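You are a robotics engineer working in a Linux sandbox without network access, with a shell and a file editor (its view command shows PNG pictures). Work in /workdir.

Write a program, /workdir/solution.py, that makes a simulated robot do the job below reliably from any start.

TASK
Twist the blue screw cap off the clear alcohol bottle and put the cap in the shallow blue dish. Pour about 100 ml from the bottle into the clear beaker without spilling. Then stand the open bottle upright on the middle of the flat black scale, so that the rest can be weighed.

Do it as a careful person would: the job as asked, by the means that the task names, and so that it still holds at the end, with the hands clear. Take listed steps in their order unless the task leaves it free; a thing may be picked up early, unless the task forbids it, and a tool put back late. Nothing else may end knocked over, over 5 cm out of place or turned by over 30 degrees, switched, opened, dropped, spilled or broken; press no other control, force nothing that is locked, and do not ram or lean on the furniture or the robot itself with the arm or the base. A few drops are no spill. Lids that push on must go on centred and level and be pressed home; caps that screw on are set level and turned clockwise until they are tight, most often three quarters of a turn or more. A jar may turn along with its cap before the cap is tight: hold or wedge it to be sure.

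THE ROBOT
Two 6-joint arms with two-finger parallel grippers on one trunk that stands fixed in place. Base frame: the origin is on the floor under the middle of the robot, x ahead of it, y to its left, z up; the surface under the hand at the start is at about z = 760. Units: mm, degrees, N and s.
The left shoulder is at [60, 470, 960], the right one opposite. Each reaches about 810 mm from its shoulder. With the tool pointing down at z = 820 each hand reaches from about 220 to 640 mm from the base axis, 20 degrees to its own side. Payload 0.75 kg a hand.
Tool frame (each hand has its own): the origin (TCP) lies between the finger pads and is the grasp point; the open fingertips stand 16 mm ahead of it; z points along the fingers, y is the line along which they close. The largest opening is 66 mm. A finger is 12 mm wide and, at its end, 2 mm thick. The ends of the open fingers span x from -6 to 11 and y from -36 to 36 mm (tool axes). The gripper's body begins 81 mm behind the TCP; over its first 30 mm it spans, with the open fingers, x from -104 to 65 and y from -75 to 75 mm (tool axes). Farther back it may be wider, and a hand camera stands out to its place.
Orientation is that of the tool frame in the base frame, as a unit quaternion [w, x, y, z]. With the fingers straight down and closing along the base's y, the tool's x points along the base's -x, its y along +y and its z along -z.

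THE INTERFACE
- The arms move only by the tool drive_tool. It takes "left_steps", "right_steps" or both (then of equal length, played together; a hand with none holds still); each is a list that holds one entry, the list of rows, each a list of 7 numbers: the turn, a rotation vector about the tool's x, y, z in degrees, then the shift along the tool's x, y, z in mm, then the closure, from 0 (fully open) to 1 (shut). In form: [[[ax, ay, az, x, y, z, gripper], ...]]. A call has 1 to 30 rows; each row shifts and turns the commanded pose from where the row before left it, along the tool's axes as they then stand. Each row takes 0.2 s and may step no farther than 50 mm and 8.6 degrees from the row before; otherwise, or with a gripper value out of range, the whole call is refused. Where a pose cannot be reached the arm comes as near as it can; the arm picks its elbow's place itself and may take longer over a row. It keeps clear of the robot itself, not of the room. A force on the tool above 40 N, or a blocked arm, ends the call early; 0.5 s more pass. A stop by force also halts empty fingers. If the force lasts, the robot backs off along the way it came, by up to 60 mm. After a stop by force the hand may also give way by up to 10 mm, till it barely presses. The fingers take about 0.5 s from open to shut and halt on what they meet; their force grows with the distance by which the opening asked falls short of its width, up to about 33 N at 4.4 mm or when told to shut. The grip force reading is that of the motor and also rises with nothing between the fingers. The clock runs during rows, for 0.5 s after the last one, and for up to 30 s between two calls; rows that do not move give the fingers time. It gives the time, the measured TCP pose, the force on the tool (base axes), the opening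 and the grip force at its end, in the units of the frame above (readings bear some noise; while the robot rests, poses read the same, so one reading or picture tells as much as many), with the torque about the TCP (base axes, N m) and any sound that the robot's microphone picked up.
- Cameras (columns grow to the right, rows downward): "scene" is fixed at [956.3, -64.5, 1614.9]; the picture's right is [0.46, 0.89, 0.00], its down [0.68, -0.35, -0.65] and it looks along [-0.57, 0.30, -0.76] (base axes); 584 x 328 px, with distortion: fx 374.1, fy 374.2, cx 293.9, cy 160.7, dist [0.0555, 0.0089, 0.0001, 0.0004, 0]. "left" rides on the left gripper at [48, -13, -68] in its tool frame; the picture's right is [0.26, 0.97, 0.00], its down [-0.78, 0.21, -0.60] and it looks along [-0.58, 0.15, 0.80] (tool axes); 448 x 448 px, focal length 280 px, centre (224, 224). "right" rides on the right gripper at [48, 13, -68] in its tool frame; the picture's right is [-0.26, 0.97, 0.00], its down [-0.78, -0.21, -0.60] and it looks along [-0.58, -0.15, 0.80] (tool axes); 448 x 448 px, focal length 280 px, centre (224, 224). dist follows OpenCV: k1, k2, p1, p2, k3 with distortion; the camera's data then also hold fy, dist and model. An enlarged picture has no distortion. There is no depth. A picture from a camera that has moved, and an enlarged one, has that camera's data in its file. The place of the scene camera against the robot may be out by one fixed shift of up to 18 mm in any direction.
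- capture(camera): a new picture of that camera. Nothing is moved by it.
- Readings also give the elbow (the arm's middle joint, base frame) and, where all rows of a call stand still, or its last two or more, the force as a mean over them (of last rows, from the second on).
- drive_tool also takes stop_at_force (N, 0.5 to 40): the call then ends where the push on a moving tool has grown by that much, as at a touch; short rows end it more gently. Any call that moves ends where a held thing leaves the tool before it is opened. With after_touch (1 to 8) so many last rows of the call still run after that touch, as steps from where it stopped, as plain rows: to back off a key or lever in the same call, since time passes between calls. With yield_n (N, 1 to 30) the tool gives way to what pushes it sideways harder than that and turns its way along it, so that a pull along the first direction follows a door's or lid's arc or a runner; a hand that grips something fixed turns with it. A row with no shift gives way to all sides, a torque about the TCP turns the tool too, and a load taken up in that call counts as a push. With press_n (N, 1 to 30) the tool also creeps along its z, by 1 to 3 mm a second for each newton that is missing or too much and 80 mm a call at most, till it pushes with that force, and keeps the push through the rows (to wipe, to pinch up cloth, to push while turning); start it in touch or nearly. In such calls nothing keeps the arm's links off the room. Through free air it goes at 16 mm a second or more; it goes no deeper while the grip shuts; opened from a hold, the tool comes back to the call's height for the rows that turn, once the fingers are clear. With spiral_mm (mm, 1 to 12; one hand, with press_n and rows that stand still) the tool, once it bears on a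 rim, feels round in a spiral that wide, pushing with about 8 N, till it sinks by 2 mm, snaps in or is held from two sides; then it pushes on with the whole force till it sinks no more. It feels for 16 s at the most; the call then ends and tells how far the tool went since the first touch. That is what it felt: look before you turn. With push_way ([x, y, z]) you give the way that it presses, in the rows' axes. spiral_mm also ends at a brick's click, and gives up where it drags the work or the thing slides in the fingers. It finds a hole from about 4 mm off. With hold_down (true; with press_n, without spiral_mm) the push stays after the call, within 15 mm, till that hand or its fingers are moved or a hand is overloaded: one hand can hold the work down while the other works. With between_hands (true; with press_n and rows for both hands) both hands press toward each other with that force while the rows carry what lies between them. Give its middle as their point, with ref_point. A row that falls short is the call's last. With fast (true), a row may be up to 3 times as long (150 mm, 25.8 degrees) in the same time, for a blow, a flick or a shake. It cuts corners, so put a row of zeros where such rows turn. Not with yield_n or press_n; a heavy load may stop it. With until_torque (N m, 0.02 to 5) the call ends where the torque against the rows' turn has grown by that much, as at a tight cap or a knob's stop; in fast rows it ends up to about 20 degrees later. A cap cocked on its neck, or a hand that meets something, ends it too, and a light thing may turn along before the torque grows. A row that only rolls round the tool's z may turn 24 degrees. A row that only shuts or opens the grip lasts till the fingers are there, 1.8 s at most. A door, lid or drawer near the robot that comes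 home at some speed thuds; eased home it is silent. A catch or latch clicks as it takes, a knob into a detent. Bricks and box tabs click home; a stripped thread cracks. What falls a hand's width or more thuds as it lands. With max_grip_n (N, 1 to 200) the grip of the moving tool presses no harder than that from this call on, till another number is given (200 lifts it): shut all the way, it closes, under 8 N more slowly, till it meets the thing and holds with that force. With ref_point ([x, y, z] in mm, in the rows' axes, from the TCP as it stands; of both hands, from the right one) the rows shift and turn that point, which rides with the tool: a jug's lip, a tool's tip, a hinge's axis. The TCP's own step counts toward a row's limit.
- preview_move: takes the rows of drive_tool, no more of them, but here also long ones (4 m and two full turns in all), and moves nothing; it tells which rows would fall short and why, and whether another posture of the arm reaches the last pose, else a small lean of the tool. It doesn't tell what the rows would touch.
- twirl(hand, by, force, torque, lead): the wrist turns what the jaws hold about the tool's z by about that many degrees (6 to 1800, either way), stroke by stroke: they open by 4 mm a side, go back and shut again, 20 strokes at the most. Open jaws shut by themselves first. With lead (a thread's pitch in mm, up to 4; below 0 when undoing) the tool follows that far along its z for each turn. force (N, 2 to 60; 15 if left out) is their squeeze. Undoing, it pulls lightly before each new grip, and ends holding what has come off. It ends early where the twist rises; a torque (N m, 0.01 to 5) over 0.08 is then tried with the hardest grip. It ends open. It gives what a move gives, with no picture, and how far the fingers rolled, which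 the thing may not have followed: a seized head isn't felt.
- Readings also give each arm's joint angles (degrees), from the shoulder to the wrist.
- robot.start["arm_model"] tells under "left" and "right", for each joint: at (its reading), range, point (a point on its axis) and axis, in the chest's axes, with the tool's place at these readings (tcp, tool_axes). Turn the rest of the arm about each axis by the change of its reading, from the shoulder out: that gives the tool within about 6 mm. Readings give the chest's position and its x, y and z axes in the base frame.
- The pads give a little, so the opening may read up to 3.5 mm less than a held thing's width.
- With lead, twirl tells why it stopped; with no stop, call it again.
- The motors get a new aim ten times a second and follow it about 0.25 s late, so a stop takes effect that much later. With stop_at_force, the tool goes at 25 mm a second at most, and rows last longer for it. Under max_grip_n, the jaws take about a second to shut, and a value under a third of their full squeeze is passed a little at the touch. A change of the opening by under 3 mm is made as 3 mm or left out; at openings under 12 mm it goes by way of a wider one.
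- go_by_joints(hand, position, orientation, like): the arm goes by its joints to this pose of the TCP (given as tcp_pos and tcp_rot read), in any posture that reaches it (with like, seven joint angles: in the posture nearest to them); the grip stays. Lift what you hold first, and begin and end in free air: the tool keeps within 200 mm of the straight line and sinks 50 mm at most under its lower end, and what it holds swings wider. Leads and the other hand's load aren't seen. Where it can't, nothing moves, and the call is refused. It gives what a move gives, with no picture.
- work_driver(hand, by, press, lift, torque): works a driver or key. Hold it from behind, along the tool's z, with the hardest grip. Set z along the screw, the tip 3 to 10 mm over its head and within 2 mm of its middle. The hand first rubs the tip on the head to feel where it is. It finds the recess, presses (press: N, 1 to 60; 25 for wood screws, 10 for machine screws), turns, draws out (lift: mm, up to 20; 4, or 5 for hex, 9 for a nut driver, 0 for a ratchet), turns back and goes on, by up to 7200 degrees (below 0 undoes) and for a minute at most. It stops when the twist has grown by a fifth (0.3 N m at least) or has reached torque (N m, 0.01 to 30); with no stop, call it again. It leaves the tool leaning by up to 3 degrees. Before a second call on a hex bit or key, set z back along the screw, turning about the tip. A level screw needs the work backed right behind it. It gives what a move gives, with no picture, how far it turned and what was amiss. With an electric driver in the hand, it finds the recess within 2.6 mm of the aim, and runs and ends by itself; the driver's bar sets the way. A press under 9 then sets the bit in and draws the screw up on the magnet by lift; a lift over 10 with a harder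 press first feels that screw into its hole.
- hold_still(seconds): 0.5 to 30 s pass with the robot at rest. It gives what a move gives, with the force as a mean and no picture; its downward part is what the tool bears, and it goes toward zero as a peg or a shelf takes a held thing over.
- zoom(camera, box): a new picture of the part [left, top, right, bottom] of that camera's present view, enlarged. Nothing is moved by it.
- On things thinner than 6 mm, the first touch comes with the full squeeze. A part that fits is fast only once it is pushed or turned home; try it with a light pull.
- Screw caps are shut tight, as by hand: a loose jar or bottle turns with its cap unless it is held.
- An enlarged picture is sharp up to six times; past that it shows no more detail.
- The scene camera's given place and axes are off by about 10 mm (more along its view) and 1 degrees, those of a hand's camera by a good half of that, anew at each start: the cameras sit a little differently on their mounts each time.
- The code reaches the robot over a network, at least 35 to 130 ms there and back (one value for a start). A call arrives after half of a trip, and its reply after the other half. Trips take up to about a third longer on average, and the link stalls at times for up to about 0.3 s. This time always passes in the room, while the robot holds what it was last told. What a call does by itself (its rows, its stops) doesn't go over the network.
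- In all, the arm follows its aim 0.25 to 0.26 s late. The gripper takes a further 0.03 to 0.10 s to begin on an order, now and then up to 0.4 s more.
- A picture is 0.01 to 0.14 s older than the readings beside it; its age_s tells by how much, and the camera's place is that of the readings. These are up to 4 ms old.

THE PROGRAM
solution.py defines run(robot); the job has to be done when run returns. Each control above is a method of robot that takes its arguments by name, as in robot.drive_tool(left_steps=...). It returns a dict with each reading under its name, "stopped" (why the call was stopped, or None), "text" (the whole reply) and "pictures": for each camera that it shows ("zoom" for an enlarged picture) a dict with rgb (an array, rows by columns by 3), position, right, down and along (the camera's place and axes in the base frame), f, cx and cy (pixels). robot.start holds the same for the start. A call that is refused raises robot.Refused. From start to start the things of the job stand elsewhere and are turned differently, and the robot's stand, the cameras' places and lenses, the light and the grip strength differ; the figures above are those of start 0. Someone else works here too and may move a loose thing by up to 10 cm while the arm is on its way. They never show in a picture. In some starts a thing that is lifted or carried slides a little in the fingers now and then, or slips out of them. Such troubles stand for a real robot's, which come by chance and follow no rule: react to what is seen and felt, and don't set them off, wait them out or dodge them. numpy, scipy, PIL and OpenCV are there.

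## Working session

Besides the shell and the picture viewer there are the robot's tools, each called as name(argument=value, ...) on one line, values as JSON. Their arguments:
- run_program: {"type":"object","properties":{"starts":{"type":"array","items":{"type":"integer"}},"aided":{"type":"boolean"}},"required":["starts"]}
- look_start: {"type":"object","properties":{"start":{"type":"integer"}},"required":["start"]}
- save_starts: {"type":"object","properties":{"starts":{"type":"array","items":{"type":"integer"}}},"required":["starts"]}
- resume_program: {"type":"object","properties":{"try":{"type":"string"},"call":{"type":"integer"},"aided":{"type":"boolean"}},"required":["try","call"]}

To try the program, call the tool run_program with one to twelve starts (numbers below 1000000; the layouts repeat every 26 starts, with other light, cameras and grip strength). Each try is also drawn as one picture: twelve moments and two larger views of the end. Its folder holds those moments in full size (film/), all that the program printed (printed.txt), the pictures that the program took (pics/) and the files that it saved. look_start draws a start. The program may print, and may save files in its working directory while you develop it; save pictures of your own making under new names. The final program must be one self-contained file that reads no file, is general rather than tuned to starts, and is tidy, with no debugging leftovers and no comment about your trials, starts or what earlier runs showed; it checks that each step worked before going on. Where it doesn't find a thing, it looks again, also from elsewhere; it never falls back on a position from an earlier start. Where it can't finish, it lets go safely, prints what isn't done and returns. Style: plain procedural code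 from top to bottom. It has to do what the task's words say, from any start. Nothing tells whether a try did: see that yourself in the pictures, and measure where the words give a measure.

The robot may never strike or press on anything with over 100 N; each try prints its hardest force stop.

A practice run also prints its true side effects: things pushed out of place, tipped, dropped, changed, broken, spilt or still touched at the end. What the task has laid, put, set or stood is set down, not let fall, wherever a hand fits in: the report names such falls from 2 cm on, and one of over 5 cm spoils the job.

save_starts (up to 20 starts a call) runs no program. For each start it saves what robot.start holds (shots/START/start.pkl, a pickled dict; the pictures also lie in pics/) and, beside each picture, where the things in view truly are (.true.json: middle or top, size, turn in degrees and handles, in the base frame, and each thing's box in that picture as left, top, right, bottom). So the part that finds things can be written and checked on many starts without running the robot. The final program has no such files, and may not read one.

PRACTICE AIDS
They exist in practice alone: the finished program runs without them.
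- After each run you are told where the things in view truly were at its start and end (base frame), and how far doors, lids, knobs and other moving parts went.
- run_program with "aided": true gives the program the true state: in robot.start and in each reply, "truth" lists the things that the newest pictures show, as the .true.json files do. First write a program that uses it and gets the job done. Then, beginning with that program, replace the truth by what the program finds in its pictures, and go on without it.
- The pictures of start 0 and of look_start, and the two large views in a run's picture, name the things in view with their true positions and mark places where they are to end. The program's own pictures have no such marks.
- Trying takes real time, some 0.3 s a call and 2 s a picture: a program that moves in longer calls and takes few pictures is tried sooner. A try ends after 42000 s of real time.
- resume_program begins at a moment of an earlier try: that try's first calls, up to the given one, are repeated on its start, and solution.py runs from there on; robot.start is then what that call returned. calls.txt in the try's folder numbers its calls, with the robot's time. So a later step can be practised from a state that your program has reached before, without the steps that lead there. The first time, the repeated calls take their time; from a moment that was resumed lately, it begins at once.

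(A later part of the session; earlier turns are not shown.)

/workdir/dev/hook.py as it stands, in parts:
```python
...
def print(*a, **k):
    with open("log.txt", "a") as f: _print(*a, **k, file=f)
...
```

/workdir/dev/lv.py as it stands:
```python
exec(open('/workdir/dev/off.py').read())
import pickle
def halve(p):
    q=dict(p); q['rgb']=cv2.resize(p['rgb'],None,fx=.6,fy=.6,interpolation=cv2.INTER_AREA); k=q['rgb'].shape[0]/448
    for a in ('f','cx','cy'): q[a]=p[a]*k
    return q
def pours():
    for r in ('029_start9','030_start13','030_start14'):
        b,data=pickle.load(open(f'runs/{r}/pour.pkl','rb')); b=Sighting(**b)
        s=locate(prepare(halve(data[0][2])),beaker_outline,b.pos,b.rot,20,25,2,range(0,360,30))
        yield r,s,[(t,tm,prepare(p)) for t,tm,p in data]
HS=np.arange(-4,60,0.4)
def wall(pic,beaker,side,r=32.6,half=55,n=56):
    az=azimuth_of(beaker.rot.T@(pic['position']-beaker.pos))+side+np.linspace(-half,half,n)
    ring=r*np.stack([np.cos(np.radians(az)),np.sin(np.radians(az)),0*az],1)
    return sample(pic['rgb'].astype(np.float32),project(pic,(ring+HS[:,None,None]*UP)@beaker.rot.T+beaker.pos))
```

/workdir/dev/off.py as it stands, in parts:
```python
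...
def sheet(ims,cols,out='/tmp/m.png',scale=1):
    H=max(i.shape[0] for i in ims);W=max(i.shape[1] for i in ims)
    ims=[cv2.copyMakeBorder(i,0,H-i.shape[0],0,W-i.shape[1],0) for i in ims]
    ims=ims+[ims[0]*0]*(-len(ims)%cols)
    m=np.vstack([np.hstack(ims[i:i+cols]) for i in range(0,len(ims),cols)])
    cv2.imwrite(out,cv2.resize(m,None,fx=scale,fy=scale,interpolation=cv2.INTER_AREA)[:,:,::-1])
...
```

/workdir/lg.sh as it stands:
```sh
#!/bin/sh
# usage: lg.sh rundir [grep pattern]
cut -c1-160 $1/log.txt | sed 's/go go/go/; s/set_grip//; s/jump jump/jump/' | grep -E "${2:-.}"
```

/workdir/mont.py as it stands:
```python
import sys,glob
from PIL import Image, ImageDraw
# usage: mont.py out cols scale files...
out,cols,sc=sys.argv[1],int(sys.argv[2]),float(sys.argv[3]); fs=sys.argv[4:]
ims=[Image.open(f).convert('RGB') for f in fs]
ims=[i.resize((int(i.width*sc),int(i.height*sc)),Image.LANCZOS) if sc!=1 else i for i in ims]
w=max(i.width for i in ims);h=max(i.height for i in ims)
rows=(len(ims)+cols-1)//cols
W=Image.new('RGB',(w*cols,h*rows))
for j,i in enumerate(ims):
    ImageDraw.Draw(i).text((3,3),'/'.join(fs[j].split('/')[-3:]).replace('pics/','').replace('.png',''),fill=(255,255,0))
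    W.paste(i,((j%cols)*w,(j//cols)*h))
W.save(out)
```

View /tmp/m.png

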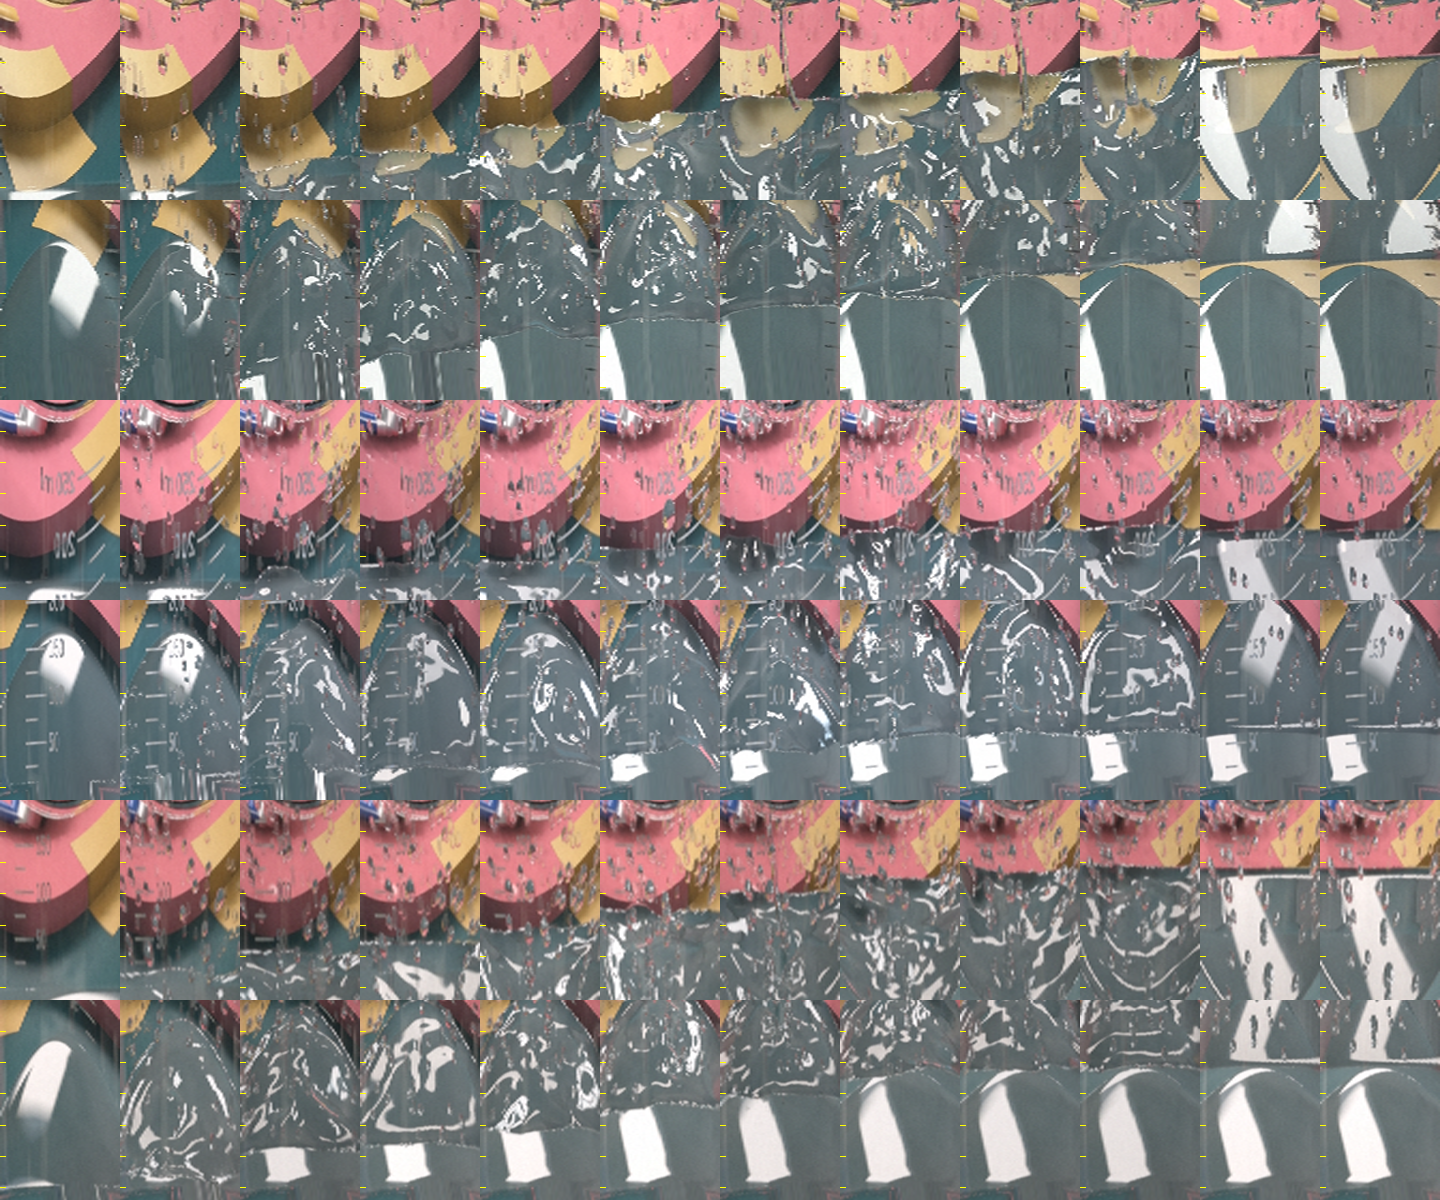

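```bash
cd /workdir && cat > /tmp/t9.py <<'E'
exec(open('/workdir/dev/lv.py').read())
rows=[]
for r,b,data in pours():
    ref=wall(data[0][2],b,180); row=[]; out=[]
    for i,(t,tm,p) in enumerate(data):
        w=wall(p,b,180)
        up=HS>45
        gain=np.median(w[up].sum(2)/ref[up].sum(2))
        d=np.linalg.norm(cv2.GaussianBlur(w/gain-ref,(0,0),1),axis=2)
        noise=np.percentile(d[up],30)
        ch=np.clip(d/14,0,1)**2
        prof=ch.mean(1)
        h=HS[np.argmax(np.cumsum(np.where(HS>0,prof-0.6,0)))]
        out.append(f"{t}:{h:.0f}({gain:.2f},{noise:.0f})")
        if i in (6,10,12,14,16,18,19,20,21,22,23,24):
            im=np.dstack([(ch[::-1]*255).astype(np.uint8)]*3); im=cv2.resize(im,(100,200)); 
            bar=np.zeros((200,20,3),np.uint8)
            for y in range(200): bar[y,:int(20*prof[::-1][int(y*len(HS)/200)])]=(0,255,0)
            im=np.hstack([im,bar]); im[min(199,int((60-h)/64*200)),:]=(255,0,0); row.append(im)
    rows.append(np.hstack(row)); print(r,*out)
sheet(rows,1)
E
python3 /tmp/t9.py
```

```text
029_start9 50:-4(1.00,0) 55:-4(1.00,1) 55:-4(1.06,1) 60:-4(0.95,1) 60:-4(0.99,1) 63:-4(1.02,1) 63:-4(0.99,1) 66:-4(0.98,1) 66:-4(1.05,1) 69:0(1.03,1) 69:-4(0.99,2) 72:8(1.02,2) 72:8(0.98,2) 74:13(1.05,2) 74:13(0.99,2) 76:18(1.05,3) 76:20(1.01,2) 78:23(1.06,3) 78:24(1.06,3) 80:30(0.96,3) 80:31(1.01,2) 82:38(0.96,3) 82:42(1.01,2) 55:42(1.05,2) 55:42(0.96,2)
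030_start13 50:-4(1.00,0) 55:-4(1.06,2) 55:-4(1.05,2) 60:-4(1.07,3) 60:-4(0.98,2) 64:-4(1.08,3) 64:-4(0.92,2) 67:-4(1.09,4) 67:-4(0.99,2) 70:-4(1.06,2) 70:-4(1.03,2) 73:6(1.06,5) 73:6(1.00,10) 73:9(0.95,9) 73:9(0.91,10) 75:10(0.95,9) 75:10(1.01,8) 77:22(0.98,8) 77:13(1.04,9) 79:15(1.03,12) 79:60(1.04,17) 79:20(1.01,11) 79:20(0.96,15) 55:19(0.93,13) 55:19(0.92,13)
030_start14 50:-4(1.00,0) 55:-4(1.05,3) 55:-4(1.05,3) 60:-4(0.92,3) 60:-4(1.01,3) 64:-4(1.11,4) 64:-4(1.04,3) 67:-4(1.01,3) 67:-4(1.01,4) 70:-4(0.98,5) 70:6(0.99,6) 73:60(0.98,7) 73:60(0.93,8) 73:60(1.05,8) 73:60(1.02,10) 75:60(0.97,9) 75:60(1.01,9) 77:60(0.98,9) 77:60(1.03,14) 79:60(0.93,12) 79:60(0.96,12) 79:60(0.93,16) 79:60(0.89,13) 55:60(0.99,14) 55:60(1.00,14)
```

View /tmp/m.png

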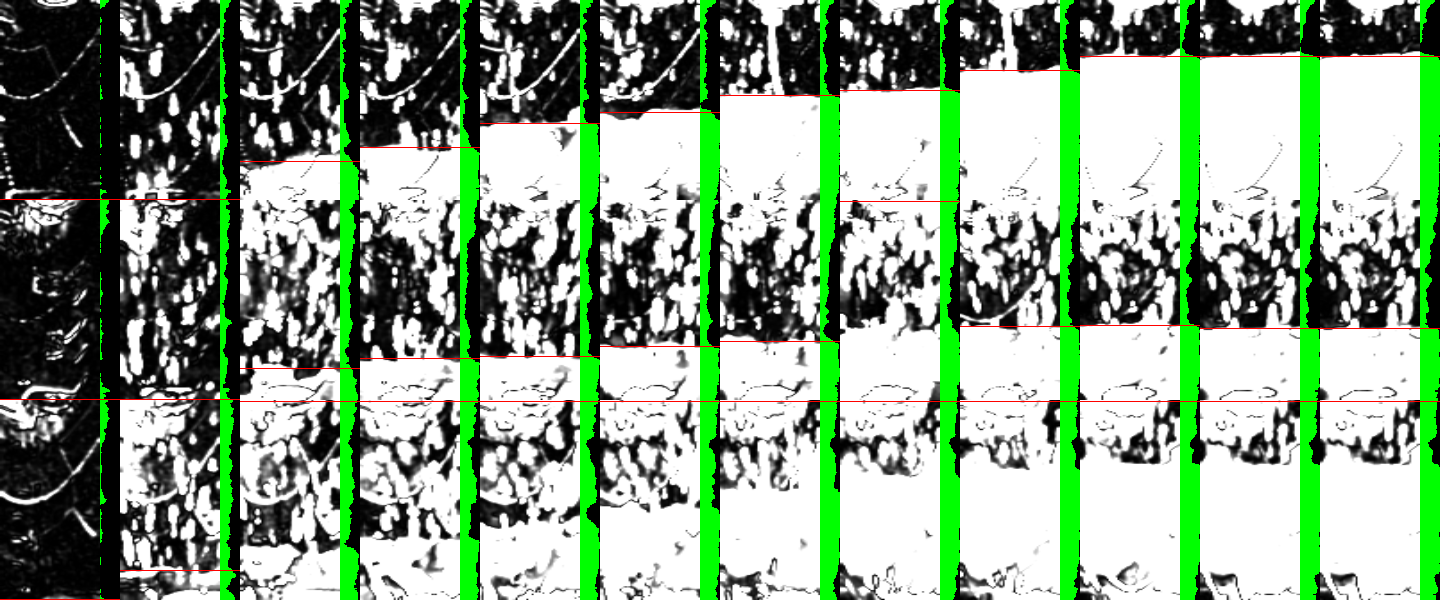

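```bash
cd /workdir && cat > /tmp/t9.py <<'E'
exec(open('/workdir/dev/lv.py').read())
def level(w,ref):
    gain=np.median(w[HS>40].sum(2)/ref[HS>40].sum(2))
    k=np.ones((3,3),np.uint8); w=cv2.GaussianBlur(w/gain,(0,0),.8); ref=cv2.GaussianBlur(ref,(0,0),.8)
    d=np.linalg.norm(np.maximum(np.maximum(w-cv2.dilate(ref,k),cv2.erode(ref,k)-w),0),axis=2)
    same=np.exp(-(d/6)**2).mean(1)
    c=np.cumsum(np.where(HS>0,0.17-np.minimum(same,0.34),0))
    return HS[np.argmax(c)],same
for r,b,data in pours():
    ref=wall(data[0][2],b,180); out=[]
    for i,(t,tm,p) in enumerate(data):
        h,same=level(wall(p,b,180),ref)
        out.append(f"{t}:{h:.0f}"+(f"({same[(HS>0)&(HS<h-1)].mean():.2f},{same[(HS>h+1)&(HS<h+10)].mean():.2f})" if h>2 else ''))
    print(r,*out)
E
python3 /tmp/t9.py; for s in 13 14; do ./lg.sh runs/030_start$s | sed -n '/STATE pour/,/STATE poured/p' | grep " go " | sed 's/miss.*alco/alco/; s/lid.*//' | tr '\n' ';'; echo; done; python3 mont.py /tmp/m.png 2 0.5 $(ls runs/030_start13/pics/*zoom.png | tail -2 | head -1) $(ls runs/030_start14/pics/*zoom.png | tail -2 | head -1)
```

```text
029_start9 50:-4 55:-4 55:-4 60:-4 60:-4 63:-4 63:-4 66:-4 66:-4 69:-4 69:-4 72:-4 72:5(0.15,0.61) 74:10(0.09,0.50) 74:11(0.11,0.65) 76:18(0.06,0.65) 76:20(0.06,0.78) 78:20(0.05,0.72) 78:22(0.05,0.75) 80:28(0.04,0.72) 80:30(0.04,0.71) 82:37(0.05,0.71) 82:41(0.05,0.78) 55:41(0.04,0.90) 55:41(0.04,0.89)
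030_start13 50:-4 55:-4 55:-4 60:-4 60:-4 64:-4 64:-4 67:-4 67:-4 70:-4 70:-4 73:-4 73:-4 73:7(0.12,0.59) 73:8(0.12,0.66) 75:9(0.12,0.61) 75:9(0.11,0.64) 77:10(0.08,0.47) 77:9(0.08,0.54) 79:9(0.10,0.47) 79:15(0.08,0.53) 79:15(0.06,0.49) 79:16(0.08,0.49) 55:16(0.06,0.59) 55:16(0.06,0.60)
030_start14 50:-4 55:-4 55:-4 60:-4 60:-4 64:-4 64:-4 67:-4 67:-4 70:-4 70:-4 73:-4 73:11(0.13,0.66) 73:-4 73:15(0.12,0.60) 75:15(0.05,0.54) 75:19(0.08,0.57) 77:22(0.04,0.43) 77:25(0.03,0.51) 79:31(0.06,0.31) 79:36(0.04,0.42) 79:38(0.04,0.46) 79:39(0.04,0.59) 55:39(0.03,0.58) 55:39(0.03,0.59)
#152 go t=144 r [ 483 -142  883] alco[ 478 -158  877]/51 ;#158 go t=150 r [ 481 -143  875] alco[ 476 -158  871]/56 ;#166 go t=156 r [ 478 -142  868] alco[ 474 -158  865]/60 ;#172 go t=162 r [ 478 -142  865] alco[ 474 -157  863]/63 ;#178 go t=168 r [ 476 -144  857] alco[ 472 -158  857]/66 ;#186 go t=174 r [ 474 -146  859] alco[ 471 -160  860]/69 ;#198 go t=186 r [ 476 -144  862] alco[ 473 -158  864]/71 ;#204 go t=192 r [ 474 -145  863] alco[ 471 -158  866]/73 ;#210 go t=197 r [ 475 -145  868] alco[ 472 -158  871]/75 ;#222 go t=211 r [ 484 -146  877] alco[ 479 -163  872]/51 ;#228 go t=217 r [ 423 -135  935] alco[ 421 -153  917]/18 ;#229 go t=219 r [ 345 -107  920] alco[ 350 -125  900]/0 ;
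#149 go t=143 r [472 -73 880] alco[428 -63 875]/55 ;#155 go t=149 r [473 -74 874] alco[428 -64 869]/60 ;#163 go t=155 r [471 -72 870] alco[425 -63 866]/64 ;#169 go t=160 r [472 -72 865] alco[425 -64 861]/67 ;#175 go t=166 r [470 -74 860] alco[424 -66 856]/70 ;#183 go t=172 r [468 -65 864] alco[421 -58 862]/73 ;#195 go t=186 r [469 -67 869] alco[421 -60 867]/76 ;#201 go t=191 r [469 -68 871] alco[421 -61 869]/78 ;#207 go t=197 r [467 -68 872] alco[418 -62 870]/80 ;#219 go t=210 r [479 -70 886] alco[436 -58 881]/54 ;#225 go t=216 r [417 -62 943] alco[384 -51 934]/18 ;#226 go t=218 r [405  10 938] alco[373  18 925]/4 ;
```

View /tmp/m.png

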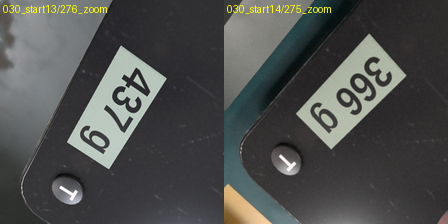

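```bash
cd /workdir && cat > dev/flow.py <<'E'
import numpy as np
from scipy.optimize import least_squares
from scipy.interpolate import RegularGridInterpolator
def table(sh0=128,sh1=166):
    z=np.arange(2.5,188,1.0); s=np.clip((z-sh0)/(sh1-sh0),0,1); r=12.3+(33.3-12.3)*(1-(3*s*s-2*s**3))
    tl=np.arange(30,112,1.0); hd=np.arange(-60,40,0.5); V=np.zeros((len(tl),len(hd)))
    for i,t in enumerate(np.radians(tl)):
        lip=188*np.cos(t)-12.3*np.sin(t)
        u=np.clip(((lip+hd[:,None])-z*np.cos(t))/np.sin(t)/r,-1,1)
        V[i]=(r*r*(np.pi/2+np.arcsin(u)+u*np.sqrt(1-u*u))).sum(1)/1000
    return tl,hd,V
TL,HD,VV=table()
def head(t,V,T=None):
    tl,hd,vv=T or (TL,HD,VV); i=int(np.clip(t-tl[0],0,len(tl)-2)); f=t-tl[i]
    return np.interp(V,(1-f)*vv[i]+f*vv[i+1],hd)
# (time the tilt was reached, true tilt), (time, level)
D={9:([(151,60),(154,63),(158,66),(161,69),(165,72),(168,74),(171,76),(175,78),(178,79.6),(181,82),(184.6,53)],[(166.3,8),(169.5,13),(171.4,18),(173.2,19.5),(176.3,24),(179.5,30.5),(181.4,37),(182.8,40),(187,40.7)]),
 13:([(156,60),(162,63),(168,66),(174,69),(186,71),(192,73),(197,75),(210,51)],[(184.8,9),(190.2,10.5),(196,13),(197.4,15),(205,19),(208.5,19.3),(212,19.3)]),
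 14:([(149,60),(155,64),(160,67),(166,70),(172,73),(186,76),(191,78),(197,80),(209.5,54)],[(170.5,6),(176,12.5),(184,15),(189.3,20),(195,26),(197,31),(200,36),(204,38),(208,39.5),(212,39.5)])}
def sim(prog,V0,k,p,T,dt=0.1):
    ts=np.arange(prog[0][0]-2,prog[-1][0]+4,dt); xs=[];ys=[];last=55
    for t,a in prog: xs+=[t-1.3,t-0.9]; ys+=[last,a]; last=a
    V=V0; out=[]
    for t in ts: V-=k*max(head(np.interp(t,xs,ys),V,T),0)**p*dt; out.append(V0-V)
    return ts,np.array(out)*0.29
if __name__=='__main__':
    def res(x):
        T=table(x[5],x[6]); r=[]
        for (s,(prog,obs)),V0 in zip(D.items(),x[:3]):
            ts,o=sim(prog,V0,x[3],x[4],T); r+=[np.interp(t,ts,o)-h for t,h in obs]
        return np.r_[r,(x[5]-128)/6,(x[6]-166)/4,(x[4]-2)/0.3]
    s=least_squares(res,[480,480,480,.3,2,128,166],x_scale=[5,5,5,.05,.1,2,2],diff_step=3e-3); print(s.x.round(2),s.fun.round(1))
E
python3 dev/flow.py
```

```text
[4.9182e+02 4.9016e+02 4.8977e+02 1.3000e-01 2.0900e+00 1.2708e+02
 1.6565e+02] [ 1.1  0.2 -1.5 -0.8  0.   0.1 -0.1  0.4  0.7 -1.7 -0.8  0.3  0.   0.3
  0.9  0.9  1.4 -0.1 -0.2 -0.2  0.9 -0.9 -1.5 -0.2  0.4  0.4 -0.2 -0.1
  0.3]
```

```bash
cd /workdir && cat > dev/ctl.py <<'E'
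import sys; sys.path.insert(0,'/workdir/dev')
from flow import *
T=table(127,165.6)
class W:
    def __init__(s,seed):
        s.r=np.random.default_rng(seed); r=s.r
        s.V0=s.V=r.choice([490,490,r.uniform(380,515)]); s.b=r.uniform(-4,4); s.k=0.13*r.uniform(.75,1.3); s.net=r.uniform(.04,.16); s.t=0; s.kn=[(-1,48.),(0,48.)]; s.h=[(0,0)]; s.q=[]
    def run(s,d):
        for _ in range(int(round(d/.05))):
            s.t+=.05; a=np.interp(s.t-.3,*zip(*s.kn[-6:]))+s.b; q=s.k*max(head(a,s.V,T),0)**2.09; s.V-=q*.05; s.h.append((s.t,(s.V0-s.V)*.29)); s.q.append(q)
    def call(s): s.run(s.net/2+(s.r.uniform(0,.3) if s.r.random()<.08 else 0))
    def tilt(s,a,rows):
        s.call(); s.kn+=[(s.t,s.kn[-1][1]),(s.t+.2*rows,a+s.r.normal(0,.3))]; s.run(.2*rows+.5); s.call()
    def level(s):
        s.call(); t=s.t; h=np.interp(t-s.r.uniform(.01,.14),*zip(*s.h[-20:])); s.call(); s.run(.1)
        return t,(0 if h<5 else h+s.r.normal(0,1.2 if s.q[-1]>0 else .6))
def pour(w,LEAD,FAST,MID,RATE,NEAR,FULL=29):
    tilt,level,n=48,0,0
    while level<0.9*FULL and n<4:
        n+=1; log=[]
        while tilt<105:
            log.append(w.level()); rec=np.array([x for x in log if x[0]>log[-1][0]-1.6 or x is log[max(len(log)-2,0)]])
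            rate=np.clip(np.polyfit(rec[:,0]-rec[-1,0],rec[:,1],1)[0],0,7) if len(rec)>1 else 0
            level=np.mean(rec[:,1]+rate*(rec[-1,0]-rec[:,0]))
            if level+LEAD*rate>=FULL: break
            if level<3: tilt+=FAST; w.tilt(tilt,1)
            elif rate<RATE*min(1,(FULL-level)/NEAR) and (len(log)<2 or log[-1][0]-last>0 ): tilt+=MID; w.tilt(tilt,1)
            last=log[-1][0]
        peak=tilt; w.tilt(50,4); w.run(2); level=w.level()[1]
        if level<0.9*FULL: tilt=peak-3; w.tilt(tilt,6)
    q=np.array(w.q)
    return w.V0-w.V,n,((q>0.01)&(q<3)).sum()*.05,(q>0.01).sum()*.05,q.max(),peak+w.b
if __name__=='__main__':
  for P in [(.9,3,1.5,4,10),(.7,3,1.5,4,10),(.7,3.5,2,4.5,12),(.8,4,2,4,12),(.8,3,2,5,14),(.8,3,1,3,8)]:
    o=np.array([pour(W(i),*P) for i in range(120)])
    print(P,f"ml {o[:,0].mean():.0f}±{o[:,0].std():.1f} [{o[:,0].min():.0f},{o[:,0].max():.0f}] portions {o[:,1].mean():.2f} drip {o[:,2].mean():.1f}s flow {o[:,3].mean():.1f}s qmax {o[:,4].mean():.0f}/{o[:,4].max():.0f} peak {o[:,5].mean():.0f}")
E
python3 dev/ctl.py
```

```text
(0.9, 3, 1.5, 4, 10) ml 101±6.6 [90,123] portions 1.17 drip 2.0s flow 11.1s qmax 21/40 peak 82
(0.7, 3, 1.5, 4, 10) ml 101±6.4 [90,123] portions 1.09 drip 1.9s flow 11.0s qmax 21/40 peak 82
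(0.7, 3.5, 2, 4.5, 12) ml 100±6.6 [89,122] portions 1.04 drip 1.5s flow 9.1s qmax 27/51 peak 82
(0.8, 4, 2, 4, 12) ml 99±5.7 [89,118] portions 1.11 drip 1.4s flow 8.8s qmax 28/48 peak 82
(0.8, 3, 2, 5, 14) ml 100±6.8 [85,123] portions 1.12 drip 1.9s flow 9.9s qmax 25/40 peak 82
(0.8, 3, 1, 3, 8) ml 99±5.0 [90,115] portions 1.14 drip 2.0s flow 12.8s qmax 19/40 peak 81
```

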